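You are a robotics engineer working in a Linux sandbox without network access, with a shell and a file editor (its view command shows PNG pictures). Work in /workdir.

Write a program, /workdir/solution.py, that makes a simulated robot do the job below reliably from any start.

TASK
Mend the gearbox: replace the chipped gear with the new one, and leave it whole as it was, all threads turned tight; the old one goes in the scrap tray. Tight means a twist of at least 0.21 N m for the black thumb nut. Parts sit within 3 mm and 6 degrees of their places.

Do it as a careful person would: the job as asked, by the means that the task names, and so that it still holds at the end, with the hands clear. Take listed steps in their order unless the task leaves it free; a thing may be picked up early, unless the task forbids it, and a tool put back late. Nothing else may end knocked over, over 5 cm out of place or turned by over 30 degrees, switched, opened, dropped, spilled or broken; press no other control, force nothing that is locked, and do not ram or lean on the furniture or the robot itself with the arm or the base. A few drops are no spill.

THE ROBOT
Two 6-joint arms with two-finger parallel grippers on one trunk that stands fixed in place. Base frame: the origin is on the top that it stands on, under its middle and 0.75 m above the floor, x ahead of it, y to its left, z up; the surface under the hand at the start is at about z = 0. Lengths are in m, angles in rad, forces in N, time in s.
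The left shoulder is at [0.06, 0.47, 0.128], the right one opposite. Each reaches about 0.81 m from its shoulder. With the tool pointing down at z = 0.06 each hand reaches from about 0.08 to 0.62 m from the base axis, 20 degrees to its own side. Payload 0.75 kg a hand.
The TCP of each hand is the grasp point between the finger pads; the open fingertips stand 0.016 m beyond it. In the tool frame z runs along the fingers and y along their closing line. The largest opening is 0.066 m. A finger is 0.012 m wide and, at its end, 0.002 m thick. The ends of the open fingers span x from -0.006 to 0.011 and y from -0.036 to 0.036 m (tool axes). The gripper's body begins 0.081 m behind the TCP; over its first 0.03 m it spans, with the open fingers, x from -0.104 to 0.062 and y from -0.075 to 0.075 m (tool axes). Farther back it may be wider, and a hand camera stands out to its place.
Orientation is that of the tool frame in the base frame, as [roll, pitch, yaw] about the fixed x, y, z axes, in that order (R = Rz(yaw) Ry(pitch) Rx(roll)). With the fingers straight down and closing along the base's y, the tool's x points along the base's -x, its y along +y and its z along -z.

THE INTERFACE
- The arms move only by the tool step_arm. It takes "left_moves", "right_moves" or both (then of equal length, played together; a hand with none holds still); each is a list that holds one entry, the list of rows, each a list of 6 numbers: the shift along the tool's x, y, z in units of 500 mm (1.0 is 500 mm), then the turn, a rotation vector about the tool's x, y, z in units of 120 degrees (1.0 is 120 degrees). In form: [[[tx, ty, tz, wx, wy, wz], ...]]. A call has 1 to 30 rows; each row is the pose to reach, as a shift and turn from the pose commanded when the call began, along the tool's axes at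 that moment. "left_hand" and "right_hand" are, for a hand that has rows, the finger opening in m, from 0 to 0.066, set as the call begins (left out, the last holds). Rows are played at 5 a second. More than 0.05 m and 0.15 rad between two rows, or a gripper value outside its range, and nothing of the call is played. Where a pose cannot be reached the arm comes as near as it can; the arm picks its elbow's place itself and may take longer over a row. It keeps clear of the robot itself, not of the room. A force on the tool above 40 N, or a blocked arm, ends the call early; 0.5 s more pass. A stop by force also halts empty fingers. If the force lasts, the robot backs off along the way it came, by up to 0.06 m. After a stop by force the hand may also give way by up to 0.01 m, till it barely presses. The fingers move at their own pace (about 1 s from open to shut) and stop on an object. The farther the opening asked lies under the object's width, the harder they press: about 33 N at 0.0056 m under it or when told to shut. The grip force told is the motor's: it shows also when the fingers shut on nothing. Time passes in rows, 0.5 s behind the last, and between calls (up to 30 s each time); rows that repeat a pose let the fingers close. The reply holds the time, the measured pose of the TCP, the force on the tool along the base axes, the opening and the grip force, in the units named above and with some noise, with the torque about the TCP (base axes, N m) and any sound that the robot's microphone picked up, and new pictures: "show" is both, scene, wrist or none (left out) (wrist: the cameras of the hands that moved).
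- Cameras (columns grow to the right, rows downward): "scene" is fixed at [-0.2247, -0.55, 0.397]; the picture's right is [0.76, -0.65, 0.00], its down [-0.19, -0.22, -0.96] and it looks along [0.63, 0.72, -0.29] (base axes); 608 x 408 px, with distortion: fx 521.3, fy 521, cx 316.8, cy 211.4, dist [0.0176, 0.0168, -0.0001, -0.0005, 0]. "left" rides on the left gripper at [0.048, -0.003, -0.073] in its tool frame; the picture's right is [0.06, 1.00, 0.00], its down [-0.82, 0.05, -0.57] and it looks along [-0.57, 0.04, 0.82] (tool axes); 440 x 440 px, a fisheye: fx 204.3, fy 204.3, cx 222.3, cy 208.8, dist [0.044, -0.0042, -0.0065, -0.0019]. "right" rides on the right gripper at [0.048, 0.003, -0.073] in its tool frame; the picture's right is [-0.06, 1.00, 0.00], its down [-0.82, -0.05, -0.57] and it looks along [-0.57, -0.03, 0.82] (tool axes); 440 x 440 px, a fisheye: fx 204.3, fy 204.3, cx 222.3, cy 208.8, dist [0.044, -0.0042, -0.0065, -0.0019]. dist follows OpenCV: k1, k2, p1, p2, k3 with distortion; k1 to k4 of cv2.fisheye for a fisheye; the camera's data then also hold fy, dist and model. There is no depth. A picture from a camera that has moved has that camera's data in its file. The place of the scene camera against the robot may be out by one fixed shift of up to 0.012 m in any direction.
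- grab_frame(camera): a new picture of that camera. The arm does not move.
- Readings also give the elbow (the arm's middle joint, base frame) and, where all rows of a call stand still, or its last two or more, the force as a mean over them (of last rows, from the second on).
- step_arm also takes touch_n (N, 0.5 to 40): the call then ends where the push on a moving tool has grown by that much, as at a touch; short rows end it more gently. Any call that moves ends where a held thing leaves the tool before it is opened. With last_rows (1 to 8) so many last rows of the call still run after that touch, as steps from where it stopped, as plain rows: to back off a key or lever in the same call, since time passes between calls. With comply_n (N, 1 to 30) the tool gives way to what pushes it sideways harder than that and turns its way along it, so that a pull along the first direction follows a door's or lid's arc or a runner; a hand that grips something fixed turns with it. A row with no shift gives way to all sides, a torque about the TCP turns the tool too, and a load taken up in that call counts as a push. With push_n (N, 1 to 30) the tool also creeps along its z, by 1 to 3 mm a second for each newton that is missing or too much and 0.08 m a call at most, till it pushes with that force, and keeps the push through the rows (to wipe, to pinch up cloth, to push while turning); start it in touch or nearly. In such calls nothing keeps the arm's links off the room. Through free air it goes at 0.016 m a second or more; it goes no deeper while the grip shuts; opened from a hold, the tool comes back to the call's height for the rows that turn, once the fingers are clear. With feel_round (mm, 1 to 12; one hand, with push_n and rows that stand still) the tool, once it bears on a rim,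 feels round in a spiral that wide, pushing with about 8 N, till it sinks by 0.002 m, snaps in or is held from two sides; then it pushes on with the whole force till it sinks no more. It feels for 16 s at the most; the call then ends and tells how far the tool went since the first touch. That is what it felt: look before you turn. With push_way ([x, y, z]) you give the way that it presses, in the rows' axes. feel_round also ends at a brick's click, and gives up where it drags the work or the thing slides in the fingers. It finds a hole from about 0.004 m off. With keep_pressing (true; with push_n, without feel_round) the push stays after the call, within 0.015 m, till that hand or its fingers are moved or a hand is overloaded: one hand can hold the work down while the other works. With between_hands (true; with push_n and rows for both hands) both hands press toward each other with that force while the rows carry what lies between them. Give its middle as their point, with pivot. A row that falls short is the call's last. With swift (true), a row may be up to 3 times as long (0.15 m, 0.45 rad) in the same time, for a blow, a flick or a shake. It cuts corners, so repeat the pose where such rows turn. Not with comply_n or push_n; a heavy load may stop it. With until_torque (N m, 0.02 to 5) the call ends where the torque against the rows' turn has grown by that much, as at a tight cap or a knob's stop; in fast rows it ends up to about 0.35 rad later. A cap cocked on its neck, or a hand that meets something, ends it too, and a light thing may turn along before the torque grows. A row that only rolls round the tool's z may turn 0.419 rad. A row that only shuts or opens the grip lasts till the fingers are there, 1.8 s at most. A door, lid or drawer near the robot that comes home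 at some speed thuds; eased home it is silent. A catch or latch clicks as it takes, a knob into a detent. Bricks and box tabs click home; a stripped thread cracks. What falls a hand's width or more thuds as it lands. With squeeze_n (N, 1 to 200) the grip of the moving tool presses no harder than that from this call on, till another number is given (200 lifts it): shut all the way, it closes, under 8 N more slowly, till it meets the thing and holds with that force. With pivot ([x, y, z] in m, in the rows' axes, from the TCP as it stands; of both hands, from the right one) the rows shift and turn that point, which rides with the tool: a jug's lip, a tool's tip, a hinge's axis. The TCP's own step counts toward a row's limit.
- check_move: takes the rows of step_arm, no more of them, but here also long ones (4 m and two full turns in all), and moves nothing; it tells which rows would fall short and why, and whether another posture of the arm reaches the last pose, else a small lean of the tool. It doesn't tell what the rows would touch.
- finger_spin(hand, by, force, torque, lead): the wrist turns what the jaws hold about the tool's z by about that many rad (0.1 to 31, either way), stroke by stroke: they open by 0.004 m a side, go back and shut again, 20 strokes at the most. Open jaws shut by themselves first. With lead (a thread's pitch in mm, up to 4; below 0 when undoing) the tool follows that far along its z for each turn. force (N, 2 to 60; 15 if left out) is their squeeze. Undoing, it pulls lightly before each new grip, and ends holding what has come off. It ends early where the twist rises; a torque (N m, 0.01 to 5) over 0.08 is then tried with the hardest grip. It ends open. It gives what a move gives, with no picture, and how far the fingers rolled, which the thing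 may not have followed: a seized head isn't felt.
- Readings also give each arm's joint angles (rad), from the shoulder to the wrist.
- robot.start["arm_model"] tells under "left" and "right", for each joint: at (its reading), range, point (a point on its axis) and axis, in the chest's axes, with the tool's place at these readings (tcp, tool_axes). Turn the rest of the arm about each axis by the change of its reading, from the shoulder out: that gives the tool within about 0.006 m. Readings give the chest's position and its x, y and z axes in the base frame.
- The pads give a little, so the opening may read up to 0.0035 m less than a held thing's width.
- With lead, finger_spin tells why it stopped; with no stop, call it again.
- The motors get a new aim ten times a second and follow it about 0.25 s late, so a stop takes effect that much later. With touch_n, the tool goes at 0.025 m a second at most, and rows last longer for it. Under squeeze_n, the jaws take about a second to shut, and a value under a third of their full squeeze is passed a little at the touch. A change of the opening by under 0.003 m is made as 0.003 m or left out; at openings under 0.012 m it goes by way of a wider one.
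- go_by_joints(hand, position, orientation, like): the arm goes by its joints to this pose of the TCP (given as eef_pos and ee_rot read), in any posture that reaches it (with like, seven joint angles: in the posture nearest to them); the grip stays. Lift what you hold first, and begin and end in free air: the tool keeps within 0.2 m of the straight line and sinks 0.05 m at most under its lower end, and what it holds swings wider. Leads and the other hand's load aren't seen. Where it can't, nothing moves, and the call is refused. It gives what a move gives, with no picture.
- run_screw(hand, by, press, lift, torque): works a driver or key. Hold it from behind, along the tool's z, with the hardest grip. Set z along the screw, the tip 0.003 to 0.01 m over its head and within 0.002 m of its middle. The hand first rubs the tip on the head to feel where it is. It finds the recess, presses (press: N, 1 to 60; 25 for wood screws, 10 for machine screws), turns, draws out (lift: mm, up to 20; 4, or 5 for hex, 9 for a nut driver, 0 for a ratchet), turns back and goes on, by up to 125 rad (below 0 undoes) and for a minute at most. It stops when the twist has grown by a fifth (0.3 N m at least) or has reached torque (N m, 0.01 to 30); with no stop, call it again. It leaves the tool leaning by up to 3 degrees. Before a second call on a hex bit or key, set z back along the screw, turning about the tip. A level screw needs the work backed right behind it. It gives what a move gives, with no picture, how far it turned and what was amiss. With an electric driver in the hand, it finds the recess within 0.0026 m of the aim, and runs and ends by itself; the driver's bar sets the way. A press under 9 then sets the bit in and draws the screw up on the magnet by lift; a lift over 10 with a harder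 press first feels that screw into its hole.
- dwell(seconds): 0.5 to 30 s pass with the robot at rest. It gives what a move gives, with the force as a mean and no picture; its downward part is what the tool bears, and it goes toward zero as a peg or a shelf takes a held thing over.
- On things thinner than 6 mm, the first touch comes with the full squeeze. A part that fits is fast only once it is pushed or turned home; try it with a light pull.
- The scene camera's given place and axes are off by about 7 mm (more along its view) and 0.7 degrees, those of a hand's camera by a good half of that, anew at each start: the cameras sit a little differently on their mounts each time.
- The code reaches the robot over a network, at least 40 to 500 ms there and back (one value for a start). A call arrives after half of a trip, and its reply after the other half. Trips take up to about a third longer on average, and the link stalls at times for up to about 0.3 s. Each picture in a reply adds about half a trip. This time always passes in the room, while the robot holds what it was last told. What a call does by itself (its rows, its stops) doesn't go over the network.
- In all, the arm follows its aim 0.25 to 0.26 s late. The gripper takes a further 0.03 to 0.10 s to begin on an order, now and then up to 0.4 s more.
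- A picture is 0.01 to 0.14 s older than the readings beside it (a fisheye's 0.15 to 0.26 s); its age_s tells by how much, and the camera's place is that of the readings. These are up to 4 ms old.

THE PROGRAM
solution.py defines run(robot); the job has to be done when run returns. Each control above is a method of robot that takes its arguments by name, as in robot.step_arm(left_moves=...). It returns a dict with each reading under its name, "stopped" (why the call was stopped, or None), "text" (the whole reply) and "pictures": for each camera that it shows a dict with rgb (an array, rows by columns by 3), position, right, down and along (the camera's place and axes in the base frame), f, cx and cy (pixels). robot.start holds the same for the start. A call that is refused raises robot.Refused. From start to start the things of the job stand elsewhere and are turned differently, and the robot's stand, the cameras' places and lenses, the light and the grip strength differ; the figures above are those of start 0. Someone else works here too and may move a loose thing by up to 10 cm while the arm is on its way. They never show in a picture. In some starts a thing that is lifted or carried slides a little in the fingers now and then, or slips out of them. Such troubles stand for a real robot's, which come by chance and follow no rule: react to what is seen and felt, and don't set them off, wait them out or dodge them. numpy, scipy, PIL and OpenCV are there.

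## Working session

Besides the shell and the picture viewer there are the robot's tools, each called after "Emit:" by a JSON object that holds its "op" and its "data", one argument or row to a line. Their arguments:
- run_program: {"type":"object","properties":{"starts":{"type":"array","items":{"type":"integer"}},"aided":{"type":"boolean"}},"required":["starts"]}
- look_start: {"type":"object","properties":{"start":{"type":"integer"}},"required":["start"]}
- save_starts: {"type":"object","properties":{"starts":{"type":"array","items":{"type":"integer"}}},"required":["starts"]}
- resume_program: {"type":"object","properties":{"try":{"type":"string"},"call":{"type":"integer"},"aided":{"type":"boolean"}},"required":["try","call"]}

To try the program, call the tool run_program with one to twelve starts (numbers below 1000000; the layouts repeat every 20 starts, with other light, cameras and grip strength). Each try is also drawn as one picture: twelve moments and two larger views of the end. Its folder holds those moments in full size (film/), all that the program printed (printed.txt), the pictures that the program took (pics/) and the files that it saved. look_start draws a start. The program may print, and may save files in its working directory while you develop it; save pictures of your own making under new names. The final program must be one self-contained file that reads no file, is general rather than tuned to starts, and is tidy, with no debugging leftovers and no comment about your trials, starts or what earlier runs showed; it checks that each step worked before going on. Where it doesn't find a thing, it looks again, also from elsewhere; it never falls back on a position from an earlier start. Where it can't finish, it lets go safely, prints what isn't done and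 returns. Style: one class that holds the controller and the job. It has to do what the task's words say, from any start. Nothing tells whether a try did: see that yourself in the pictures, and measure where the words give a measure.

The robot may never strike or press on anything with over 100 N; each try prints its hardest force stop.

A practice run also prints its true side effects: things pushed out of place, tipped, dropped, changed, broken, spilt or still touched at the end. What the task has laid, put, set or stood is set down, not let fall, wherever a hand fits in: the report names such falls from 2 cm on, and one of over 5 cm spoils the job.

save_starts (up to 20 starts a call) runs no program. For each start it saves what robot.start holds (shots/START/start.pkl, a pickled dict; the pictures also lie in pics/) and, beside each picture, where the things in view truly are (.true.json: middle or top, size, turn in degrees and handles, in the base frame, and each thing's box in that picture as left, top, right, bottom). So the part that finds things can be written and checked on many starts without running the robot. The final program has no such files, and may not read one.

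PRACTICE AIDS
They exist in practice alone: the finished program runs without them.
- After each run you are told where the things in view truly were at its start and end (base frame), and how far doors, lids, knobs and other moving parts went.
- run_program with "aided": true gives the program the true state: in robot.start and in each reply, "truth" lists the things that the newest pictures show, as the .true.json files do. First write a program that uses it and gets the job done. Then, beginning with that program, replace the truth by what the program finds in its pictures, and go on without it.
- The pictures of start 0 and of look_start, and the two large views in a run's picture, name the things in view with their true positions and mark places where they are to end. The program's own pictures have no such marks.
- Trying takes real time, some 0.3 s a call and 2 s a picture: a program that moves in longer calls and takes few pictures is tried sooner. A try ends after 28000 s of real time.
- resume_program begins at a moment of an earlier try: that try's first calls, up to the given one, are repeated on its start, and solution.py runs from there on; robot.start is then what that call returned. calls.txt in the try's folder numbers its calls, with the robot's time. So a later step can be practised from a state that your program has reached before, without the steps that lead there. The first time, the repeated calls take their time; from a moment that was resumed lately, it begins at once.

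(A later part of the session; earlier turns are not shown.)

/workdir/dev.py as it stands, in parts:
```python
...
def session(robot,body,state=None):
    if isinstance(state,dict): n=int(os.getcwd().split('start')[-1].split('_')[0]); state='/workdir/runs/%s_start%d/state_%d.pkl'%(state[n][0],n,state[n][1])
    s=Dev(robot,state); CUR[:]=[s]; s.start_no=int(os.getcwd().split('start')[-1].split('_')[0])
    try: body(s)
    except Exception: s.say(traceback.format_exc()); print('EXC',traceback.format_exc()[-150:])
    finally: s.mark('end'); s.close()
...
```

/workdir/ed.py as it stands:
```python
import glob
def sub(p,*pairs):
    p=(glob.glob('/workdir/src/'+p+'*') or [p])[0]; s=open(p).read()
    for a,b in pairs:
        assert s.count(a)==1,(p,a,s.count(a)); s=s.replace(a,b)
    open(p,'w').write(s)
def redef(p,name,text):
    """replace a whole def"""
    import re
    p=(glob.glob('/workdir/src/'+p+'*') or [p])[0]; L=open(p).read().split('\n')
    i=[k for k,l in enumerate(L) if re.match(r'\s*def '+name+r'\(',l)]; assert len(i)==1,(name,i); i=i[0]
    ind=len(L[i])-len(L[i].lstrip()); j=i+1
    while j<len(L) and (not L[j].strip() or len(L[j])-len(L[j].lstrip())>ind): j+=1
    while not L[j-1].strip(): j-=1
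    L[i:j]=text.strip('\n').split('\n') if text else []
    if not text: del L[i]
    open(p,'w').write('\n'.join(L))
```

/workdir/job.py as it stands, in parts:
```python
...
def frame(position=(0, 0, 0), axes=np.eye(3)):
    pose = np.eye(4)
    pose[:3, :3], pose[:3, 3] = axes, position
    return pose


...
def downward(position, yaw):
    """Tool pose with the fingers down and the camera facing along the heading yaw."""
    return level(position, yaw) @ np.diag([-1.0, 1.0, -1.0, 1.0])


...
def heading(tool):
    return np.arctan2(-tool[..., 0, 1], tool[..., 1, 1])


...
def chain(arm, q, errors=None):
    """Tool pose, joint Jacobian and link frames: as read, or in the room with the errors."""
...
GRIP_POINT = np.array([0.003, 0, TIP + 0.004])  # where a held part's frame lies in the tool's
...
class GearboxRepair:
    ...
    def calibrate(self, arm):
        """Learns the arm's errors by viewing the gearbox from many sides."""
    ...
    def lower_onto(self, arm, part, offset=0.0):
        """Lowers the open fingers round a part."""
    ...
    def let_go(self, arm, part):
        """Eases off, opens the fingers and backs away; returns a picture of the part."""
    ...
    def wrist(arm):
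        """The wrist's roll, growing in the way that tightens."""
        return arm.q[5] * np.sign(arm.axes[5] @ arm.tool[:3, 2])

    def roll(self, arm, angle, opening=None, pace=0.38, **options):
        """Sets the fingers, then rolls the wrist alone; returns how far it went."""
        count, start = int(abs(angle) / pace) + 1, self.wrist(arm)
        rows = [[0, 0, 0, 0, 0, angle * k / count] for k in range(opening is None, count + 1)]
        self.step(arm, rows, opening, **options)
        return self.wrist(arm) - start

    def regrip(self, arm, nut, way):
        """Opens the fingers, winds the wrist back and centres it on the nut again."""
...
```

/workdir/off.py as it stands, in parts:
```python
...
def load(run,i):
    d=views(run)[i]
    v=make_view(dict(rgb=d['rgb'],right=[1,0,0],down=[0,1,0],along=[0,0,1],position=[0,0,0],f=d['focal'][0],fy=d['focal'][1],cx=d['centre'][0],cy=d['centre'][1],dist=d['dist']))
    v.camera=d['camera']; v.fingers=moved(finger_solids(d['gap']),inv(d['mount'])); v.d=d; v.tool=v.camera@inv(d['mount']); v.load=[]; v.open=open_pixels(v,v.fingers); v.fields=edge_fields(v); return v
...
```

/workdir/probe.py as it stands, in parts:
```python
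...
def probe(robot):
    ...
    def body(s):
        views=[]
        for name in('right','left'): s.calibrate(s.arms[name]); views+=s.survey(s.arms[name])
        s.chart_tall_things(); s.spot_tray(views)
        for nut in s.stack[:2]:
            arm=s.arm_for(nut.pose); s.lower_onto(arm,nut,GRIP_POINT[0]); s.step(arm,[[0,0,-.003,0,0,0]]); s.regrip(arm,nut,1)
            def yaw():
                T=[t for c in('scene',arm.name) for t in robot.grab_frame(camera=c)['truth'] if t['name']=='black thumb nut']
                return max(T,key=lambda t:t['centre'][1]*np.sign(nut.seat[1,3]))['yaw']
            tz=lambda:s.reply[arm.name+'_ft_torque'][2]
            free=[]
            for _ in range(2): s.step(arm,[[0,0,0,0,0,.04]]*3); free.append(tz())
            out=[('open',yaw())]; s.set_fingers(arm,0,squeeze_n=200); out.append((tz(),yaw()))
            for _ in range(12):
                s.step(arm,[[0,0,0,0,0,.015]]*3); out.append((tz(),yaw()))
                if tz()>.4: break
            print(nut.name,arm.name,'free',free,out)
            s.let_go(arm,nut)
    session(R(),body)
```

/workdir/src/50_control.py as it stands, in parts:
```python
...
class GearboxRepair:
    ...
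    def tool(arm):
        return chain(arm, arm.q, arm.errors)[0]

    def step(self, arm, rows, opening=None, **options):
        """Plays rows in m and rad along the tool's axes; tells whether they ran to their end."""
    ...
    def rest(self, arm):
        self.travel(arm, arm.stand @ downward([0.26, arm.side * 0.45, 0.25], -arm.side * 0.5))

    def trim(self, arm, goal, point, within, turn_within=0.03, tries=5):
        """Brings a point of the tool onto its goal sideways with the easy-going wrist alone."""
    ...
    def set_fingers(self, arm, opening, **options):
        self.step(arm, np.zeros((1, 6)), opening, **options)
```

```bash
cd /workdir; cat tw.py; ls runs | tail -5; python3 - <<'E'
import pickle,glob,numpy as np
for d in sorted(glob.glob('/workdir/runs/023_*')):
    L=pickle.load(open(d+'/log.pkl','rb')); print(d[-12:]); cur=[]
    for i,(n,k,o) in enumerate(L):
        h=[x for x in('left','right') if x+'_moves' in k]
        rows=np.array(k[h[0]+'_moves'][0]) if h else None
        if h and len(rows)==3 and abs(rows[0,5]*np.radians(120)-.07)<1e-6:
            cur.append((o[h[0]+'_ft_torque'][2],o[h[0]+'_joint angles'][6],o[h[0]+'_grasp_force'],o[h[0]+'_finger_gap'])); hh=h[0]
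        elif cur:
            c=np.array(cur); print('  ',i,hh,c[-1,2],c[-1,3],' '.join('%.2f'%t for t in c[:,0]),'| dq',' '.join('%d'%(t*1e3) for t in np.diff(c[:,1]))); cur=[]
E
```

```text
import sys,glob,pickle,numpy as np
for d in sorted(glob.glob('runs/'+sys.argv[1]+'*')):
    L=pickle.load(open(d+'/log.pkl','rb')); o=''
    for n,k,r in L:
        if n!='step_arm': continue
        h='left' if 'left_moves' in k else 'right'; R=np.array(k[h+'_moves'][0])
        if 'until_torque' in k: o+=' [%.2f]'%r[h+'_ft_torque'][2] if r['stopped'] else '.'
        elif len(R)==3 and not R[:,:5].any() and R[0,5]==R[2,5]>0: o+=' %d'%round(100*r[h+'_ft_torque'][2]); g=r[h+'_grasp_force']
    print(d[9:],o and g,o)
026_start806
026_start807
026_start808
026_start809
028_start803
023_start500
   650 left 33.2 0.0262 0.21 0.22 0.22 0.35 0.42 | dq -70 -66 -64 -64
   657 left 32.9 0.0262 0.11 0.14 0.26 0.36 0.42 | dq -66 -60 -66 -62
   723 left 33.2 0.0262 0.07 0.10 0.15 0.22 0.28 0.26 0.18 0.24 0.36 | dq -72 -66 -64 -64 -66 -82 -59 -71
   729 left 33.0 0.0262 0.28 0.36 0.42 | dq -59 -69
023_start603
023_start606
   695 left 33.1 0.0262 0.19 0.27 0.35 0.41 | dq -66 -58 -70
   700 left 33.2 0.0262 0.06 0.28 0.44 | dq -50 -60
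   751 left 32.7 0.0262 0.22 0.30 0.38 0.40 | dq -60 -68 -62
   757 left 33.1 0.0262 0.09 0.24 0.38 0.49 | dq -68 -60 -60
023_start609
   627 right 33.6 0.0262 0.16 0.21 0.28 0.34 0.45 | dq 67 63 68 66
   633 right 33.1 0.0262 0.11 0.23 0.35 0.45 | dq 62 65 62
   691 left 32.5 0.0264 0.43 | dq 
   694 left 32.8 0.0264 0.46 | dq 
023_start611
   668 left 32.5 0.0262 0.19 0.03 0.31 0.50 | dq -76 -54 -58
   673 left 32.7 0.0262 0.15 0.22 0.41 | dq -66 -59
   751 left 32.9 0.0263 0.44 | dq 
   759 left 32.9 0.026 0.39 0.32 0.28 0.18 0.12 0.33 | dq -71 -76 -76 -72 -62
023_start614
   655 right 32.4 0.0263 0.08 0.23 0.36 0.40 | dq 62 61 70
   660 right 33.6 0.0259 0.17 0.30 0.40 | dq 58 66
   721 left 32.6 0.0263 0.20 0.13 0.09 0.44 | dq -74 -70 -53
   727 left 33.6 0.0263 0.12 0.17 0.32 0.47 | dq -57 -62 -60
023_start616
   674 left 33.0 0.0266 0.37 0.43 | dq -61
   677 left 32.8 0.0264 0.50 | dq 
   759 left 33.4 0.0262 0.39 0.32 0.24 0.11 0.22 0.40 | dq -76 -72 -80 -60 -54
   767 left 32.8 0.0262 0.39 0.24 0.22 0.13 0.38 0.53 | dq -74 -72 -80 -52 -60
023_start618
   670 left 32.9 0.0261 0.24 0.18 0.19 0.47 | dq -70 -68 -56
   676 left 32.9 0.0261 0.20 0.16 0.30 0.50 | dq -71 -61 -62
   750 left 33.5 0.0261 0.03 0.09 0.12 0.17 0.24 0.26 0.14 0.19 0.26 0.37 | dq -70 -64 -66 -68 -72 -72 -70 -60 -66
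   755 left 32.8 0.0261 0.27 0.37 0.47 | dq -66 -64
```

```bash
cd /workdir && python3 - <<'E'
import pickle,glob,numpy as np
L=pickle.load(open('/workdir/runs/028_start803/log.pkl','rb'))
for i,(n,k,o) in enumerate(L):
    if 'left_moves' in k:
        rows=np.array(k['left_moves'][0])
        if len(rows)==3 and rows[0,5]>0 and not rows[:,:5].any() or k.get('left_hand')==0:
            print(i,round(rows[0,5]*2.094,3),o['left_ft_torque'],o['left_wrist_force'],o['left_joint angles'][6],o['left_eef_pos'],o['left_ee_rot'][2],o['left_grasp_force'],o['left_finger_gap'])
print(L[i-8][2]['text'])
E
```

```text
101 0.04 [0.2, 0.17, 0.0] [-2.5, 2.2, 0.3] 1.852 [0.3406, 0.2198, 0.1314] -1.991 0.1 0.0378
102 0.04 [0.19, 0.25, 0.02] [-3.1, 1.5, 2.0] 1.815 [0.3411, 0.2198, 0.1313] -2.028 0.1 0.0378
103 0.0 [0.18, 0.26, -0.04] [0.0, -1.1, 5.0] 1.815 [0.3413, 0.2195, 0.1313] -2.028 32.8 0.0269
104 0.015 [-0.3, -0.38, 0.23] [-4.9, 5.2, 0.3] 1.815 [0.3413, 0.2195, 0.1314] -2.03 32.8 0.0269
105 0.015 [0.09, 0.18, 0.24] [-0.6, 0.7, 4.5] 1.81 [0.3413, 0.2195, 0.1313] -2.035 33.0 0.0269
106 0.015 [0.1, 0.18, 0.26] [-0.2, 1.4, 4.3] 1.787 [0.3412, 0.2194, 0.1313] -2.058 32.6 0.0269
107 0.015 [0.14, 0.17, 0.24] [-0.7, -0.2, 5.4] 1.772 [0.3412, 0.2194, 0.1313] -2.072 32.0 0.0265
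108 0.015 [0.08, 0.19, 0.21] [-1.6, -0.3, 5.3] 1.752 [0.3412, 0.2194, 0.1312] -2.093 33.4 0.0265
109 0.015 [-0.24, -0.31, 0.24] [-6.0, 5.5, -0.3] 1.74 [0.3412, 0.2194, 0.1313] -2.105 33.4 0.0265
110 0.015 [0.07, 0.12, 0.08] [-0.9, 0.4, 5.6] 1.721 [0.3411, 0.2193, 0.1312] -2.124 32.9 0.0265
111 0.015 [0.02, 0.1, 0.15] [-0.9, 0.3, 6.0] 1.703 [0.3409, 0.2191, 0.1312] -2.141 33.0 0.0261
112 0.015 [0.08, 0.15, 0.19] [0.1, -0.5, 4.0] 1.689 [0.3409, 0.219, 0.1312] -2.155 33.2 0.0261
113 0.015 [0.13, 0.24, 0.19] [2.4, -2.6, 7.2] 1.677 [0.3408, 0.2191, 0.1312] -2.168 33.4 0.0261
114 0.015 [-0.27, -0.34, 0.2] [-2.3, 2.4, -0.2] 1.667 [0.3408, 0.219, 0.1312] -2.18 32.9 0.0261
115 0.015 [0.17, 0.07, 0.25] [-1.0, -1.3, 5.5] 1.649 [0.341, 0.219, 0.1311] -2.192 32.8 0.0261
131 0.04 [0.13, 0.03, 0.02] [5.4, -8.4, 0.7] 1.859 [0.3437, 0.0389, 0.1296] -2.261 0.0 0.0378
132 0.04 [0.11, 0.0, 0.04] [6.3, -9.2, -0.5] 1.824 [0.3433, 0.0389, 0.1281] -2.293 0.0 0.0378
133 0.0 [-0.16, 0.0, 0.04] [2.4, -2.3, -3.1] 1.822 [0.3438, 0.0389, 0.1284] -2.297 33.4 0.0269
134 0.015 [0.48, 0.22, 0.2] [11.5, -17.5, 3.7] 1.82 [0.3437, 0.0389, 0.1283] -2.299 33.4 0.0269
135 0.015 [0.44, 0.25, 0.24] [11.1, -17.3, 1.7] 1.812 [0.3437, 0.039, 0.1283] -2.307 33.3 0.0269
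136 0.015 [0.47, 0.23, 0.26] [11.9, -16.2, 0.8] 1.794 [0.3437, 0.039, 0.1283] -2.323 33.0 0.0269
137 0.015 [-0.18, -0.26, 0.32] [-0.7, 1.2, -6.3] 1.782 [0.3437, 0.0389, 0.1283] -2.337 33.1 0.0269
138 0.015 [-0.24, -0.26, 0.35] [-1.3, 1.6, -5.4] 1.766 [0.3437, 0.0389, 0.1283] -2.351 32.9 0.0269
139 0.015 [0.48, 0.24, 0.32] [11.6, -15.8, 1.7] 1.754 [0.3437, 0.039, 0.1283] -2.363 32.6 0.0269
140 0.015 [-0.19, -0.19, 0.38] [-2.4, 4.0, -8.2] 1.742 [0.3438, 0.039, 0.1284] -2.375 33.2 0.0269
141 0.015 [0.34, 0.31, 0.36] [8.4, -10.1, -0.7] 1.726 [0.3437, 0.0391, 0.1283] -2.393 32.6 0.0269
142 0.015 [-0.15, -0.22, 0.38] [-1.3, 1.9, -5.2] 1.71 [0.3438, 0.039, 0.1284] -2.407 33.0 0.0269
143 0.015 [-0.22, -0.19, 0.33] [-2.6, 4.4, -8.6] 1.693 [0.3439, 0.0391, 0.1284] -2.424 33.3 0.0269
144 0.015 [-0.18, -0.21, 0.26] [-7.6, 12.5, -13.2] 1.674 [0.3439, 0.0391, 0.1286] -2.446 33.4 0.0269
145 0.015 [0.41, 0.23, 0.33] [10.6, -15.5, 1.7] 1.662 [0.3439, 0.0392, 0.1285] -2.456 32.3 0.0269
clock: 1776.3
left_eef_pos: [0.3438, 0.039, 0.1284]
left_ee_rot: [3.082, -0.021, -2.407]
left_wrist_force: [-1.3, 1.9, -5.2]
left_mean force: [-1.02, 1.58, -4.32]
left_ft_torque: [-0.15, -0.22, 0.38]
left_finger_gap: 0.0269
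left_grasp_force: 33.0
left_joint angles: [0.977, 0.642, 0.0, 0.946, 0.03, 1.609, 1.71]
left_elbow: [0.1871, 0.2819, 0.333]
right_eef_pos: [0.265, -0.4465, 0.2543]
right_ee_rot: [3.119, 0.026, -2.648]
right_wrist_force: [0.4, 0.3, 0.4]
right_mean force: [0.18, 0.16, 0.08]
right_ft_torque: [-0.02, -0.02, 0.0]
right_finger_gap: 0.0659
right_grasp_force: 0.0
right_joint angles: [0.084, -0.51, 0.0, 1.963, 0.031, 1.674, -0.408]
right_elbow: [-0.0341, -0.4782, 0.4188]
left joints allow a turn about the tool's z of: [4.712, -1.222]
chest position: [0.0, -0.0001, 0.128]
chest axes: [[1.0, 0.0, -0.0001], [0.0, 1.0, 0.0], [0.0001, 0.0, 1.0]]
```

```bash
cd /workdir && python3 - <<'E'
from ed import *
sub('/workdir/probe.py',('''            free=[]
            for _ in range(2): s.step(arm,[[0,0,0,0,0,.04]]*3); free.append(tz())
            out=[('open',yaw())]; s.set_fingers(arm,0,squeeze_n=200); out.append((tz(),yaw()))
            for _ in range(12):
                s.step(arm,[[0,0,0,0,0,.015]]*3); out.append((tz(),yaw()))
                if tz()>.4: break
            print(nut.name,arm.name,'free',free,out)
''','''            s.roll(arm,1.0); s.trim(arm,downward([*nut.seat[:2,3],.13],heading(s.tool(arm))),np.zeros(3),.0012)
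            y0=yaw(); s.set_fingers(arm,0,squeeze_n=200); w0=s.wrist(arm)
            for way,count in((-1,24),(1,36)):
                out=[]
                for _ in range(count):
                    s.step(arm,[[0,0,0,0,0,way*.02]]*3); out.append('%d/%d:%d'%(round(np.degrees(s.wrist(arm)-w0)),y0-yaw(),round(100*tz())))
                print(nut.name,way,' '.join(out))
'''),("tz=lambda:s.reply[arm.name+'_ft_torque'][2]","tz=lambda:-np.dot(s.reply[arm.name+'_ft_torque'],chain(arm,arm.q)[0][:3,2])"),
("for c in('scene',arm.name)","for c in(arm.name,)"))
E
```

```text
(no output)
```

Emit:
{"op": "resume_program", "data": {
  "try": "026_start803",
  "call": 766,
  "aided": true
}}

```text
start 803: the program ran to its end; ended at 1917 s after 365 calls; force stops 0; side effects: none; picture: runs/029_start803/film.png
truly, at the start (base frame, m): twenty-eight-tooth gear middle [0.34, 0.098, 0.043], turned 96.0 degrees; sixteen-tooth gear middle [0.34, 0.142, 0.043], turned -90.0 degrees; new gear middle [0.437, 0.167, 0.007], turned -176.0 degrees; nineteen-tooth gear middle [0.34, 0.142, 0.056], turned -90.0 degrees; twenty-two-tooth gear middle [0.34, 0.098, 0.069], turned 98.0 degrees; twenty-two-tooth gear middle [0.34, 0.142, 0.069], turned -90.0 degrees; nineteen-tooth gear middle [0.34, 0.098, 0.082], turned 99.0 degrees; hub gear middle [0.34, 0.142, 0.088], turned -90.0 degrees; bronze collar middle [0.34, 0.098, 0.095], turned -90.0 degrees; end plate middle [0.34, 0.12, 0.106], turned -90.0 degrees; black thumb nut middle [0.34, 0.212, 0.118], turned -90.0 degrees; black thumb nut middle [0.34, 0.028, 0.118], turned -90.0 degrees; chipped gear middle [0.34, 0.098, 0.056], turned 97.0 degrees; scrap tray top [0.458, -0.18, 0.004], turned -109.0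 degrees; scrap tray middle [0.458, -0.18, 0.016], turned -109.0 degrees; packing card middle [0.41, 0.38, 0.003], turned -87.0 degrees
truly, at the end (base frame, m): twenty-eight-tooth gear middle [0.34, 0.098, 0.043], turned 96.0 degrees; sixteen-tooth gear middle [0.34, 0.142, 0.043], turned -90.0 degrees; new gear middle [0.34, 0.098, 0.056], turned -133.0 degrees; nineteen-tooth gear middle [0.34, 0.142, 0.056], turned -90.0 degrees; twenty-two-tooth gear middle [0.34, 0.098, 0.069], turned 113.0 degrees; twenty-two-tooth gear middle [0.34, 0.142, 0.069], turned -91.0 degrees; nineteen-tooth gear middle [0.34, 0.098, 0.082], turned 100.0 degrees; hub gear middle [0.34, 0.142, 0.088], turned -106.0 degrees; bronze collar middle [0.34, 0.098, 0.095], turned -113.0 degrees; end plate middle [0.34, 0.12, 0.106], turned -90.0 degrees; black thumb nut middle [0.34, 0.212, 0.118], turned -28.0 degrees; black thumb nut middle [0.34, 0.028, 0.118], turned 35.0 degrees; chipped gear middle [0.459, -0.182, 0.011], turned -10.0 degrees; scrap tray top [0.458, -0.18, 0.004], turned -109.0 degrees; scrap tray middle [0.458, -0.18, 0.016], turned -109.0 degrees; leaflet middle [0.588, 0.253, 0.133], turned -89.0 degrees
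left thumb nut -1 0/0:-20 -1/0:-26 -2/0:-23 -3/0:-27 -4/0:-25 -5/0:-19 -7/0:-12 -8/0:-13 -9/-1:-13 -11/-1:-21 -11/-1:-26 -12/-1:-31 -13/-1:-37 -14/-2:-29 -16/-3:-36 -17/-4:-34 -18/-6:-29 -19/-7:-24 -21/-8:-22 -22/-9:-22 -23/-10:-17 -24/-11:-21 -25/-13:-18 -27/-14:-14
left thumb nut 1 -27/-14:10 -26/-13:15 -25/-12:16 -23/-11:19 -22/-10:22 -22/-9:18 -20/-8:24 -19/-7:26 -18/-6:26 -17/-6:31 -16/-5:34 -15/-4:36 -14/-3:34 -13/-3:42 -12/-2:40 -11/-1:47 -10/0:47 -8/0:50 -7/1:50 -6/1:52 -5/2:52 -4/2:53 -3/3:48 -2/3:44 -1/3:51 1/4:49 2/4:44 3/4:47 4/5:50 6/5:43 7/5:43 8/5:40 10/5:19 11/5:26 12/5:32 13/6:23
right thumb nut -1 0/0:-18 -1/-1:-21 -2/-2:-22 -4/-3:-15 -5/-5:-11 -6/-6:-12 -7/-7:-12 -9/-8:-11 -10/-9:-8 -11/-10:-3 -12/-12:-11 -13/-13:-3 -14/-14:-6 -16/-15:-6 -17/-16:-6 -18/-17:-3 -19/-18:-5 -20/-19:-2 -22/-21:-6 -22/-21:-6 -24/-23:-6 -24/-23:-9 -26/-25:-5 -27/-26:-3
right thumb nut 1 -27/-25:5 -25/-24:6 -24/-23:4 -24/-22:8 -22/-21:5 -21/-20:5 -20/-18:5 -19/-17:5 -17/-16:8 -16/-15:1 -16/-14:4 -14/-13:5 -13/-12:4 -12/-10:6 -11/-9:10 -9/-8:10 -8/-7:8 -8/-6:14 -6/-5:20 -5/-4:19 -4/-3:20 -3/-2:24 -2/-1:23 -1/0:27 0/1:24 1/2:32 2/3:30 3/4:33 5/5:35 6/5:37 7/6:38 7/6:40 9/7:47 10/7:39 11/8:41 12/8:38
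```

Emit:
{"op": "run_program", "data": {
  "starts": [803],
  "aided": true
}}

```text
start 803: the program ran to its end; ended at 372 s after 367 calls; force stops 0; side effects: none; picture: runs/030_start803/film.png
truly, at the start (base frame, m): twenty-eight-tooth gear middle [0.34, 0.098, 0.043], turned 96.0 degrees; sixteen-tooth gear middle [0.34, 0.142, 0.043], turned -90.0 degrees; new gear middle [0.437, 0.167, 0.007], turned -176.0 degrees; nineteen-tooth gear middle [0.34, 0.142, 0.056], turned -90.0 degrees; twenty-two-tooth gear middle [0.34, 0.098, 0.069], turned 98.0 degrees; twenty-two-tooth gear middle [0.34, 0.142, 0.069], turned -90.0 degrees; nineteen-tooth gear middle [0.34, 0.098, 0.082], turned 99.0 degrees; hub gear middle [0.34, 0.142, 0.088], turned -90.0 degrees; bronze collar middle [0.34, 0.098, 0.095], turned -90.0 degrees; end plate middle [0.34, 0.12, 0.106], turned -90.0 degrees; black thumb nut middle [0.34, 0.212, 0.118], turned -90.0 degrees; black thumb nut middle [0.34, 0.028, 0.118], turned -90.0 degrees; chipped gear middle [0.34, 0.098, 0.056], turned 97.0 degrees; scrap tray top [0.458, -0.18, 0.004], turned -109.0 degrees; scrap tray middle [0.458, -0.18, 0.016], turned -109.0 degrees; packing card middle [0.41, 0.38, 0.003], turned -87.0 degrees
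truly, at the end (base frame, m): twenty-eight-tooth gear middle [0.34, 0.098, 0.043], turned 96.0 degrees; sixteen-tooth gear middle [0.34, 0.142, 0.043], turned -90.0 degrees; new gear middle [0.437, 0.167, 0.007], turned -176.0 degrees; nineteen-tooth gear middle [0.34, 0.142, 0.056], turned -90.0 degrees; twenty-two-tooth gear middle [0.34, 0.098, 0.069], turned 98.0 degrees; twenty-two-tooth gear middle [0.34, 0.142, 0.069], turned -90.0 degrees; nineteen-tooth gear middle [0.34, 0.098, 0.082], turned 99.0 degrees; hub gear middle [0.34, 0.142, 0.088], turned -90.0 degrees; bronze collar middle [0.34, 0.098, 0.095], turned -90.0 degrees; end plate middle [0.34, 0.12, 0.106], turned -90.0 degrees; black thumb nut middle [0.34, 0.212, 0.118], turned -104.0 degrees; black thumb nut middle [0.34, 0.028, 0.118], turned -95.0 degrees; chipped gear middle [0.34, 0.098, 0.056], turned 97.0 degrees; scrap tray top [0.458, -0.18, 0.004], turned -109.0 degrees; scrap tray middle [0.458, -0.18, 0.016], turned -109.0 degrees; leaflet middle [0.588, 0.253, 0.133], turned -89.0 degrees
left thumb nut -1 -1/0:-10 -1/0:-12 -3/-1:-17 -4/-2:-9 -5/-3:-8 -6/-5:-7 -7/-6:-4 -9/-7:-4 -10/-8:-7 -11/-9:-7 -12/-10:-6 -14/-11:-6 -15/-12:-4 -16/-13:-1 -17/-14:-5 -18/-16:-2 -19/-16:-2 -20/-18:-4 -22/-19:-7 -23/-20:-6 -24/-21:-5 -25/-22:-5 -26/-23:-4 -27/-24:-5
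left thumb nut 1 -27/-24:7 -26/-23:6 -24/-21:7 -23/-20:4 -22/-19:5 -21/-18:2 -20/-17:3 -19/-15:3 -17/-14:5 -17/-13:6 -15/-12:9 -14/-11:5 -13/-10:6 -12/-9:6 -11/-7:7 -10/-6:6 -9/-5:7 -7/-4:7 -6/-3:13 -5/-2:10 -4/-1:14 -3/0:20 -2/1:20 -1/2:21 0/3:17 1/5:23 2/5:24 3/7:29 5/8:31 5/9:35 6/10:31 8/11:37 8/12:39 10/13:51 11/13:47 12/14:51
right thumb nut -1 -1/-1:-9 -2/-2:-9 -3/-3:-6 -4/-4:-8 -5/-5:-3 -7/-7:-2 -8/-8:-3 -9/-9:-6 -10/-10:-7 -11/-11:-2 -12/-12:-4 -13/-13:-4 -15/-15:-3 -16/-16:-7 -17/-17:-5 -18/-18:-6 -19/-19:-5 -20/-20:-5 -22/-22:-6 -23/-23:-5 -24/-24:-5 -25/-25:-3 -26/-26:-7 -28/-28:-11
right thumb nut 1 -27/-27:8 -25/-26:5 -25/-25:0 -23/-24:1 -22/-22:7 -21/-21:4 -20/-20:5 -19/-20:9 -18/-18:7 -16/-17:7 -16/-16:6 -14/-15:4 -13/-13:7 -12/-13:2 -11/-11:6 -10/-11:3 -8/-9:5 -7/-8:6 -6/-7:10 -5/-6:6 -4/-5:5 -3/-4:9 -2/-3:7 -1/-2:7 1/-1:15 1/0:13 3/2:18 4/2:18 5/3:21 7/3:5 7/3:8 8/3:15 10/3:21 10/3:17 12/4:17 13/5:23
```

```bash
cd /workdir; awk '{d=$2-p; p=$2; if(NR>655&&NR<712) printf "%s:%s:%.1f ",$1,substr($4,1,1),d}' runs/026_start803/calls.txt
```

```text
656:s:1.7 657:s:6.0 658:s:3.0 659:s:0.9 660:s:0.9 661:s:3.7 662:s:3.2 663:s:1.1 664:s:0.8 665:s:3.5 666:s:3.3 667:s:1.0 668:s:4.1 669:s:3.2 670:s:3.9 671:s:3.4 672:s:4.5 673:s:3.3 674:s:4.1 675:s:3.5 676:s:0.8 677:s:0.9 678:s:3.6 679:s:3.7 680:s:4.1 681:s:3.7 682:s:4.0 683:s:3.6 684:s:2.0 685:s:1.5 686:s:0.8 687:s:1.3 688:s:1.2 689:s:1.3 690:s:1.1 691:s:1.2 692:s:1.5 693:s:2.5 694:s:1.3 695:d:1.1 696:g:0.1 697:s:7.2 698:s:4.0 699:d:1.2 700:g:0.1 701:s:2.0 702:s:1.4 703:s:1.1 704:s:1.0 705:s:2.5 706:d:1.1 707:g:0.2 708:s:7.2 709:s:4.5 710:d:1.1 711:g:0.1 
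```

```bash
cd /workdir && cat > solution.py <<'E'
import numpy as np
from scipy.spatial.transform import Rotation
def run(robot):
    def tell(tag,r):
        T=[t for t in robot.grab_frame(camera='left')['truth'] if t['name']=='black thumb nut' and t['centre'][2]>.1]
        z=Rotation.from_euler('xyz',r['left_ee_rot']).as_matrix()[:,2]
        print(tag,'yaw',[t['yaw'] for t in T],r['left_ft_torque'],'%.2f'%-(z@r['left_ft_torque']),r['left_wrist_force'],r['left_joint angles'][6],r['left_finger_gap'],r['left_eef_pos'])
    def step(rows,**k): return robot.step_arm(left_moves=[(np.array(rows)/[.5,.5,.5,2.0944,2.0944,2.0944]).tolist()],**k)
    tell('start',robot.start)
    for k in range(2):
        if k:
            tell('open',step([[0]*6,[0,0,0,0,0,-.06]],left_hand=.0384)); tell('shut',step([[0]*6],left_hand=0,squeeze_n=200))
        tell('step',step([[0,0,0,0,0,.07]]*3))
    tell('dwell',robot.dwell(seconds=.5)); tell('dwell',robot.dwell(seconds=.5))
    for k in range(12): tell('step',step([[0,0,0,0,0,.07]]*3))
E
```

```text
(no output)
```

Emit:
{"op": "resume_program", "data": {
  "try": "026_start803",
  "call": 687,
  "aided": true
}}

```text
start 803: the program ran to its end; ended at 1413 s after 37 calls; force stops 0; side effects: gear nut1 is still touched; picture: runs/031_start803/film.png
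truly, at the start (base frame, m): twenty-eight-tooth gear middle [0.34, 0.098, 0.043], turned 96.0 degrees; sixteen-tooth gear middle [0.34, 0.142, 0.043], turned -90.0 degrees; new gear middle [0.437, 0.167, 0.007], turned -176.0 degrees; nineteen-tooth gear middle [0.34, 0.142, 0.056], turned -90.0 degrees; twenty-two-tooth gear middle [0.34, 0.098, 0.069], turned 98.0 degrees; twenty-two-tooth gear middle [0.34, 0.142, 0.069], turned -90.0 degrees; nineteen-tooth gear middle [0.34, 0.098, 0.082], turned 99.0 degrees; hub gear middle [0.34, 0.142, 0.088], turned -90.0 degrees; bronze collar middle [0.34, 0.098, 0.095], turned -90.0 degrees; end plate middle [0.34, 0.12, 0.106], turned -90.0 degrees; black thumb nut middle [0.34, 0.212, 0.118], turned -90.0 degrees; black thumb nut middle [0.34, 0.028, 0.118], turned -90.0 degrees; chipped gear middle [0.34, 0.098, 0.056], turned 97.0 degrees; scrap tray top [0.458, -0.18, 0.004], turned -109.0 degrees; scrap tray middle [0.458, -0.18, 0.016], turned -109.0 degrees; packing card middle [0.41, 0.38, 0.003], turned -87.0 degrees
truly, at the end (base frame, m): twenty-eight-tooth gear middle [0.34, 0.098, 0.043], turned 96.0 degrees; sixteen-tooth gear middle [0.34, 0.142, 0.043], turned -90.0 degrees; new gear middle [0.34, 0.098, 0.056], turned -133.0 degrees; nineteen-tooth gear middle [0.34, 0.142, 0.056], turned -90.0 degrees; twenty-two-tooth gear middle [0.34, 0.098, 0.069], turned 113.0 degrees; twenty-two-tooth gear middle [0.34, 0.142, 0.069], turned -91.0 degrees; nineteen-tooth gear middle [0.34, 0.098, 0.082], turned 100.0 degrees; hub gear middle [0.34, 0.142, 0.088], turned -106.0 degrees; bronze collar middle [0.34, 0.098, 0.095], turned -113.0 degrees; end plate middle [0.34, 0.12, 0.106], turned -90.0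 degrees; black thumb nut middle [0.221, 0.121, 0.008], turned 137.0 degrees; black thumb nut middle [0.34, 0.028, 0.118], turned 40.0 degrees; chipped gear middle [0.459, -0.182, 0.011], turned -10.0 degrees; scrap tray top [0.458, -0.18, 0.004], turned -109.0 degrees; scrap tray middle [0.458, -0.18, 0.016], turned -109.0 degrees; leaflet middle [0.588, 0.253, 0.133], turned -89.0 degrees
start yaw [46.0] [0.31, 0.17, 0.14] 0.15 [0.3, -2.4, 2.2] 1.93 0.0265 [0.3439, 0.0387, 0.1294]
step yaw [43.0] [-0.24, -0.2, 0.43] 0.43 [-4.5, 5.4, -0.5] 1.888 0.0265 [0.3439, 0.0387, 0.1294]
open yaw [43.0] [0.09, 0.02, -0.01] -0.01 [-1.0, 1.2, -0.1] 1.909 0.0382 [0.3443, 0.039, 0.1295]
shut yaw [43.0] [-0.02, -0.15, -0.05] -0.04 [-0.4, -2.0, 1.8] 1.913 0.0265 [0.3441, 0.0391, 0.1294]
step yaw [43.0] [-0.19, -0.13, 0.44] 0.44 [-4.7, 4.4, 0.3] 1.881 0.0265 [0.3442, 0.0391, 0.1295]
dwell yaw [43.0] [-0.28, -0.21, 0.39] 0.39 [-4.6, 3.8, -0.5] 1.876 0.0265 [0.3442, 0.0391, 0.1295]
dwell yaw [42.0] [-0.29, -0.18, 0.34] 0.33 [-3.7, 3.7, -0.1] 1.873 0.0265 [0.3442, 0.0391, 0.1295]
step yaw [42.0] [-0.14, -0.13, 0.43] 0.43 [-4.1, 4.2, -0.9] 1.803 0.0269 [0.3443, 0.0392, 0.1295]
step yaw [42.0] [0.05, -0.01, 0.36] 0.36 [0.3, -0.4, 0.9] 1.731 0.0269 [0.3443, 0.0392, 0.1295]
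step yaw [42.0] [-0.06, -0.09, 0.26] 0.26 [-2.7, 2.5, -0.3] 1.655 0.0269 [0.3441, 0.0392, 0.1295]
step yaw [42.0] [0.0, 0.03, 0.18] 0.18 [-2.5, 3.3, -0.6] 1.585 0.0265 [0.3442, 0.0391, 0.1295]
step yaw [42.0] [-0.26, -0.17, 0.18] 0.18 [-3.8, 3.7, 0.6] 1.508 0.0261 [0.3439, 0.0391, 0.1295]
step yaw [42.0] [0.05, 0.01, 0.32] 0.32 [-2.5, 2.6, 0.3] 1.452 0.0261 [0.3442, 0.0392, 0.1295]
step yaw [41.0] [-0.13, -0.15, 0.48] 0.48 [-3.3, 4.6, -0.3] 1.393 0.0261 [0.344, 0.039, 0.1295]
step yaw [41.0] [-0.2, -0.13, 0.48] 0.48 [-2.4, 0.9, 0.3] 1.321 0.0265 [0.3436, 0.0389, 0.1295]
step yaw [40.0] [-0.39, -0.15, 0.43] 0.42 [-9.3, 11.7, -0.1] 1.248 0.0265 [0.3424, 0.0386, 0.1296]
step yaw [40.0] [-0.13, -0.06, 0.19] 0.19 [-3.4, 2.1, 4.0] 1.159 0.0265 [0.3414, 0.0386, 0.1294]
step yaw [40.0] [-0.19, -0.03, 0.26] 0.25 [-4.9, 4.9, 2.5] 1.098 0.0261 [0.3404, 0.0388, 0.1294]
step yaw [40.0] [-0.28, -0.07, 0.31] 0.30 [-8.3, 8.6, -1.1] 1.033 0.0257 [0.3397, 0.0392, 0.1298]
```

```bash
cd /workdir; cat > solution.py <<'E'
import numpy as np
from scipy.spatial.transform import Rotation
def run(robot):
    def yaw(): return [t for t in robot.grab_frame(camera='left')['truth'] if t['name']=='black thumb nut' and t['centre'][2]>.1][0]['yaw']
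    def step(rows,**k): return robot.step_arm(left_moves=[(np.array(rows)/[.5,.5,.5,2.0944,2.0944,2.0944]).tolist()],**k)
    def sweep(way,end):
        out=[]
        for k in range(45):
            r=step([[0,0,0,0,0,way*.02]]*3); y=yaw(); out.append('%d:%d'%(y,round(100*r['left_ft_torque'][2])))
            if (end-y)*way>=0: break
        print(way,' '.join(out))
    step([[0,0,0,0,0,.07]]*3); print(yaw())
    sweep(-1,66); sweep(1,43)
    step([[0]*6],left_hand=.0384)
    for k in range(14): robot.dwell(seconds=30)
    step([[0]*6],left_hand=0,squeeze_n=200); print('after 420 s',yaw())
    sweep(-1,66); sweep(1,43)
E
```

```text
(no output)
```

Emit:
{"op": "resume_program", "data": {
  "try": "026_start803",
  "call": 687,
  "aided": true
}}

```text
start 803: the program ran to its end; ended at 1979 s after 237 calls; force stops 0; side effects: gear nut1 is still touched; picture: runs/032_start803/film.png
truly, at the start (base frame, m): twenty-eight-tooth gear middle [0.34, 0.098, 0.043], turned 96.0 degrees; sixteen-tooth gear middle [0.34, 0.142, 0.043], turned -90.0 degrees; new gear middle [0.437, 0.167, 0.007], turned -176.0 degrees; nineteen-tooth gear middle [0.34, 0.142, 0.056], turned -90.0 degrees; twenty-two-tooth gear middle [0.34, 0.098, 0.069], turned 98.0 degrees; twenty-two-tooth gear middle [0.34, 0.142, 0.069], turned -90.0 degrees; nineteen-tooth gear middle [0.34, 0.098, 0.082], turned 99.0 degrees; hub gear middle [0.34, 0.142, 0.088], turned -90.0 degrees; bronze collar middle [0.34, 0.098, 0.095], turned -90.0 degrees; end plate middle [0.34, 0.12, 0.106], turned -90.0 degrees; black thumb nut middle [0.34, 0.212, 0.118], turned -90.0 degrees; black thumb nut middle [0.34, 0.028, 0.118], turned -90.0 degrees; chipped gear middle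 [0.34, 0.098, 0.056], turned 97.0 degrees; scrap tray top [0.458, -0.18, 0.004], turned -109.0 degrees; scrap tray middle [0.458, -0.18, 0.016], turned -109.0 degrees; packing card middle [0.41, 0.38, 0.003], turned -87.0 degrees
truly, at the end (base frame, m): twenty-eight-tooth gear middle [0.34, 0.098, 0.043], turned 96.0 degrees; sixteen-tooth gear middle [0.34, 0.142, 0.043], turned -90.0 degrees; new gear middle [0.34, 0.098, 0.056], turned -133.0 degrees; nineteen-tooth gear middle [0.34, 0.142, 0.056], turned -90.0 degrees; twenty-two-tooth gear middle [0.34, 0.098, 0.069], turned 113.0 degrees; twenty-two-tooth gear middle [0.34, 0.142, 0.069], turned -91.0 degrees; nineteen-tooth gear middle [0.34, 0.098, 0.082], turned 100.0 degrees; hub gear middle [0.34, 0.142, 0.088], turned -106.0 degrees; bronze collar middle [0.34, 0.098, 0.095], turned -113.0 degrees; end plate middle [0.34, 0.12, 0.106], turned -90.0 degrees; black thumb nut middle [0.221, 0.121, 0.008], turned 137.0 degrees; black thumb nut middle [0.34, 0.028, 0.118], turned 43.0 degrees; chipped gear middle [0.459, -0.182, 0.011], turned -10.0 degrees; scrap tray top [0.458, -0.18, 0.004], turned -109.0 degrees; scrap tray middle [0.458, -0.18, 0.016], turned -109.0 degrees; leaflet middle [0.588, 0.253, 0.133], turned -89.0 degrees
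43.0
-1 43:15 43:-2 43:-10 43:-12 43:-15 44:-24 44:-22 44:-26 44:-30 44:-30 45:-32 46:-33 47:-24 48:-27 50:-13 51:-13 52:-15 54:-5 55:-6 56:-7 57:-4 58:-8 59:-7 61:-3 62:-5 63:-6 64:-7 65:-8 66:-3
1 66:4 65:3 64:6 63:4 61:3 60:7 59:4 58:5 57:2 56:7 54:7 54:10 52:15 51:12 51:19 49:21 48:28 48:30 47:35 47:34 46:37 46:38 45:41 45:45 44:46 44:48 43:44
after 420 s 43.0
-1 43:-14 43:-13 43:-11 43:-19 43:-20 44:-27 44:-32 44:-36 45:-32 46:-33 47:-28 48:-23 50:-15 51:-20 52:-11 54:-8 55:-3 56:-3 57:-7 58:-4 60:-2 60:-7 62:-3 63:-5 64:-4 65:-7 67:-6
1 66:4 65:6 63:6 63:5 61:2 60:6 59:6 58:6 57:2 56:6 54:9 53:10 52:16 51:13 50:20 49:26 48:25 48:26 47:34 47:32 46:38 46:32 45:38 44:41 44:45 43:46
```

```bash
cd /workdir; cat > probe2.py <<'E'
from dev import *
def probe(robot):
    def body(s):
        arm=s.arms['left']; s.rest(s.arms['right']); s.calibrate(arm); s.tray=frame([0,-.3,0]); s.tall=np.zeros_like(s.bare); s.bare[:]=1
        tz=lambda:-np.dot(s.reply['left_ft_torque'],chain(arm,arm.q)[0][:3,2])
        def yaw(nut):
            T=[t for t in robot.grab_frame(camera='left')['truth'] if t['name']=='black thumb nut']
            return -90-max(T,key=lambda t:t['centre'][1]*np.sign(nut.seat[1,3]))['yaw']
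        def come(nut): s.lower_onto(arm,nut,GRIP_POINT[0]); s.step(arm,[[0,0,-.003,0,0,0]]); s.regrip(arm,nut,1)
        def sweep(nut,tag,phase,dz=0,end=7):
            s.regrip(arm,nut,1); s.roll(arm,.5+phase); s.trim(arm,downward([*nut.seat[:2,3],.13],heading(s.tool(arm))),np.zeros(3),.0008)
            s.set_fingers(arm,0,squeeze_n=200)
            if dz: s.step(arm,[[0,0,dz,0,0,0]])
            for _ in range(10):
                s.step(arm,[[0,0,0,0,0,-.07]]*2)
                if yaw(nut)<-8: break
            out=[];F=[]
            for _ in range(22):
                s.step(arm,[[0,0,0,0,0,.03]]*3); t=tz(); F.append(s.reply['left_wrist_force']); y=yaw(nut)
                if y>-9: out.append('%d:%d'%(y,round(100*t)))
                if y>=end: break
            print(tag,np.mean(F,0),' '.join(out))
        L,R=s.stack[:2]
        come(R); sweep(R,'R fresh',0); sweep(R,'R phase',.25); sweep(R,'R push',.1,.006); sweep(R,'R pull',.1,-.006); s.let_go(arm,R)
        come(L); s.roll(arm,2); s.roll(arm,-1.5,0,squeeze_n=200); print('L',yaw(L)); s.let_go(arm,L)
        come(R); sweep(R,'R, L loose',0); sweep(R,'R, L loose',.25); s.let_go(arm,R)
        come(L); s.roll(arm,1.2,0,squeeze_n=200); sweep(L,'L',0,end=10); s.let_go(arm,L)
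        come(R); sweep(R,'R, L tight',0); sweep(R,'R, L tight',.25); s.let_go(arm,R)
    session(robot,body)
E
cat > solution.py <<'E'
import sys; sys.path.insert(0,'/workdir')
from probe2 import *
def run(robot): probe(robot)
E
```

```text
(no output)
```

Emit:
{"op": "run_program", "data": {
  "starts": [803,804],
  "aided": true
}}

```text
start 803: the program ran to its end; ended at 450 s after 474 calls; force stops 0; side effects: none; picture: runs/033_start803/film.png
truly, at the start (base frame, m): twenty-eight-tooth gear middle [0.34, 0.098, 0.043], turned 96.0 degrees; sixteen-tooth gear middle [0.34, 0.142, 0.043], turned -90.0 degrees; new gear middle [0.437, 0.167, 0.007], turned -176.0 degrees; nineteen-tooth gear middle [0.34, 0.142, 0.056], turned -90.0 degrees; twenty-two-tooth gear middle [0.34, 0.098, 0.069], turned 98.0 degrees; twenty-two-tooth gear middle [0.34, 0.142, 0.069], turned -90.0 degrees; nineteen-tooth gear middle [0.34, 0.098, 0.082], turned 99.0 degrees; hub gear middle [0.34, 0.142, 0.088], turned -90.0 degrees; bronze collar middle [0.34, 0.098, 0.095], turned -90.0 degrees; end plate middle [0.34, 0.12, 0.106], turned -90.0 degrees; black thumb nut middle [0.34, 0.212, 0.118], turned -90.0 degrees; black thumb nut middle [0.34, 0.028, 0.118], turned -90.0 degrees; chipped gear middle [0.34, 0.098, 0.056], turned 97.0 degrees; scrap tray top [0.458, -0.18, 0.004], turned -109.0 degrees; scrap tray middle [0.458, -0.18, 0.016], turned -109.0 degrees; packing card middle [0.41, 0.38, 0.003], turned -87.0 degrees
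truly, at the end (base frame, m): twenty-eight-tooth gear middle [0.34, 0.098, 0.043], turned 96.0 degrees; sixteen-tooth gear middle [0.34, 0.142, 0.043], turned -90.0 degrees; new gear middle [0.437, 0.167, 0.007], turned -176.0 degrees; nineteen-tooth gear middle [0.34, 0.142, 0.056], turned -90.0 degrees; twenty-two-tooth gear middle [0.34, 0.098, 0.069], turned 98.0 degrees; twenty-two-tooth gear middle [0.34, 0.142, 0.069], turned -90.0 degrees; nineteen-tooth gear middle [0.34, 0.098, 0.082], turned 99.0 degrees; hub gear middle [0.34, 0.142, 0.088], turned -90.0 degrees; bronze collar middle [0.34, 0.098, 0.095], turned -90.0 degrees; end plate middle [0.34, 0.12, 0.106], turned -90.0 degrees; black thumb nut middle [0.34, 0.212, 0.118], turned -99.0 degrees; black thumb nut middle [0.34, 0.028, 0.118], turned -97.0 degrees; chipped gear middle [0.34, 0.098, 0.056], turned 97.0 degrees; scrap tray top [0.458, -0.18, 0.004], turned -109.0 degrees; scrap tray middle [0.458, -0.18, 0.016], turned -109.0 degrees; leaflet middle [0.588, 0.253, 0.133], turned -89.0 degrees
R fresh [-0.1 -0.8 -3.5] -7:5 -6:11 -4:8 -3:10 -1:15 0:16 2:18 3:12 3:10 3:14 4:20 5:25 6:27 7:29
R phase [-1.8  1.7 -4.4] -8:3 -6:12 -4:5 -3:13 -1:14 0:13 2:21 3:18 5:24 7:27
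R push [-2.8  4.5 -0.7] -8:4 -6:5 -5:3 -3:9 -2:10 0:17 1:14 2:14 2:17 2:17 3:21 3:23 5:25 6:24 7:32
R pull [-1.9  2.6 -3.7] -8:5 -6:9 -5:4 -3:9 -2:13 0:15 2:24 3:6 3:10 3:22 3:17 4:22 5:23 6:28 7:29
L -84.0
R, L loose [ 3.  -5.2 -1.5] -8:8 -6:4 -4:8 -2:7 -1:12 1:14 2:20 4:18 5:24 7:30
R, L loose [ 3.3 -5.1 -2.3] -8:4 -6:8 -4:11 -3:11 -1:15 0:15 2:19 3:21 5:23 6:26 8:31
L [-0.   0.1  0.7] -7:7 -5:8 -4:10 -2:7 -1:16 1:16 2:19 2:12 2:23 3:19 5:23 6:26 7:29 8:33 9:36
R, L tight [  7.6 -11.   -0. ] -7:4 -5:3 -4:9 -2:9 -1:14 1:17 3:21 4:25 6:23 7:28
R, L tight [ 3.9 -5.4 -0.2] -8:9 -6:-1 -5:8 -3:7 -1:11 1:17 2:17 3:19 5:20 7:27

start 804: the program ran to its end; ended at 414 s after 467 calls; force stops 0; side effects: none; picture: runs/033_start804/film.png
truly, at the start (base frame, m): twenty-eight-tooth gear middle [0.24, 0.098, 0.043], turned 96.0 degrees; sixteen-tooth gear middle [0.24, 0.142, 0.043], turned -90.0 degrees; new gear middle [0.171, 0.322, 0.007], turned -84.0 degrees; nineteen-tooth gear middle [0.24, 0.142, 0.056], turned -90.0 degrees; twenty-two-tooth gear middle [0.24, 0.098, 0.069], turned 98.0 degrees; twenty-two-tooth gear middle [0.24, 0.142, 0.069], turned -90.0 degrees; nineteen-tooth gear middle [0.24, 0.098, 0.082], turned 99.0 degrees; hub gear middle [0.24, 0.142, 0.088], turned -90.0 degrees; bronze collar middle [0.24, 0.098, 0.095], turned -90.0 degrees; end plate middle [0.24, 0.12, 0.106], turned -90.0 degrees; black thumb nut middle [0.24, 0.212, 0.118], turned -90.0 degrees; black thumb nut middle [0.24, 0.028, 0.118], turned -90.0 degrees; chipped gear middle [0.24, 0.098, 0.056], turned 97.0 degrees; scrap tray top [0.237, -0.159, 0.004], turned -86.0 degrees; scrap tray middle [0.237, -0.159, 0.016], turned -86.0 degrees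; leaflet middle [0.53, 0.07, 0.133], turned -90.0 degrees
truly, at the end (base frame, m): twenty-eight-tooth gear middle [0.24, 0.098, 0.043], turned 96.0 degrees; sixteen-tooth gear middle [0.24, 0.142, 0.043], turned -90.0 degrees; new gear middle [0.171, 0.322, 0.007], turned -84.0 degrees; nineteen-tooth gear middle [0.24, 0.142, 0.056], turned -90.0 degrees; twenty-two-tooth gear middle [0.24, 0.098, 0.069], turned 98.0 degrees; twenty-two-tooth gear middle [0.24, 0.142, 0.069], turned -90.0 degrees; nineteen-tooth gear middle [0.24, 0.098, 0.082], turned 99.0 degrees; hub gear middle [0.24, 0.142, 0.088], turned -90.0 degrees; bronze collar middle [0.24, 0.098, 0.095], turned -90.0 degrees; end plate middle [0.24, 0.12, 0.106], turned -90.0 degrees; black thumb nut middle [0.24, 0.212, 0.118], turned -100.0 degrees; black thumb nut middle [0.24, 0.028, 0.118], turned -97.0 degrees; chipped gear middle [0.24, 0.098, 0.056], turned 97.0 degrees; scrap tray top [0.237, -0.159, 0.004], turned -86.0 degrees; scrap tray middle [0.237, -0.159, 0.016], turned -86.0 degrees; leaflet middle [0.53, 0.07, 0.133], turned -90.0 degrees
R fresh [-1.4  2.5  3.7] -8:8 -7:7 -5:10 -3:10 -2:15 0:13 2:19 3:24 5:22 6:27 8:32
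R phase [-0.7  1.2  4.4] -7:5 -5:5 -3:8 -2:10 -1:14 1:22 3:22 4:25 6:28 7:29
R push [ 0.6 -0.7 10.4] -8:6 -6:8 -5:11 -3:8 -1:15 0:13 2:22 4:23 5:25 7:26
R pull [-2.8  2.8 -3.2] -8:4 -6:2 -5:8 -3:7 -1:13 0:14 1:21 3:24 5:26 6:27 8:31
L -86.0
R, L loose [-1.1  1.3  3. ] -8:5 -6:6 -5:10 -3:6 -1:17 0:17 2:20 4:19 5:26 6:25 7:32
R, L loose [-0.1 -1.5  4. ] -8:-1 -6:2 -4:4 -3:9 -1:11 0:15 2:21 3:16 5:22 6:24 8:30
L [ 1.6 -2.7  2.3] -7:3 -6:5 -4:8 -3:8 -1:15 1:12 3:20 4:24 6:26 7:31 9:32 10:35
R, L tight [-2.6  5.3  1.4] -7:2 -6:2 -4:5 -2:7 -1:10 1:14 2:19 3:20 5:19 6:20 7:29
R, L tight [ 0.4 -1.3  3.4] -7:3 -6:6 -4:11 -2:8 -1:14 1:14 2:22 4:23 5:22 7:32
```

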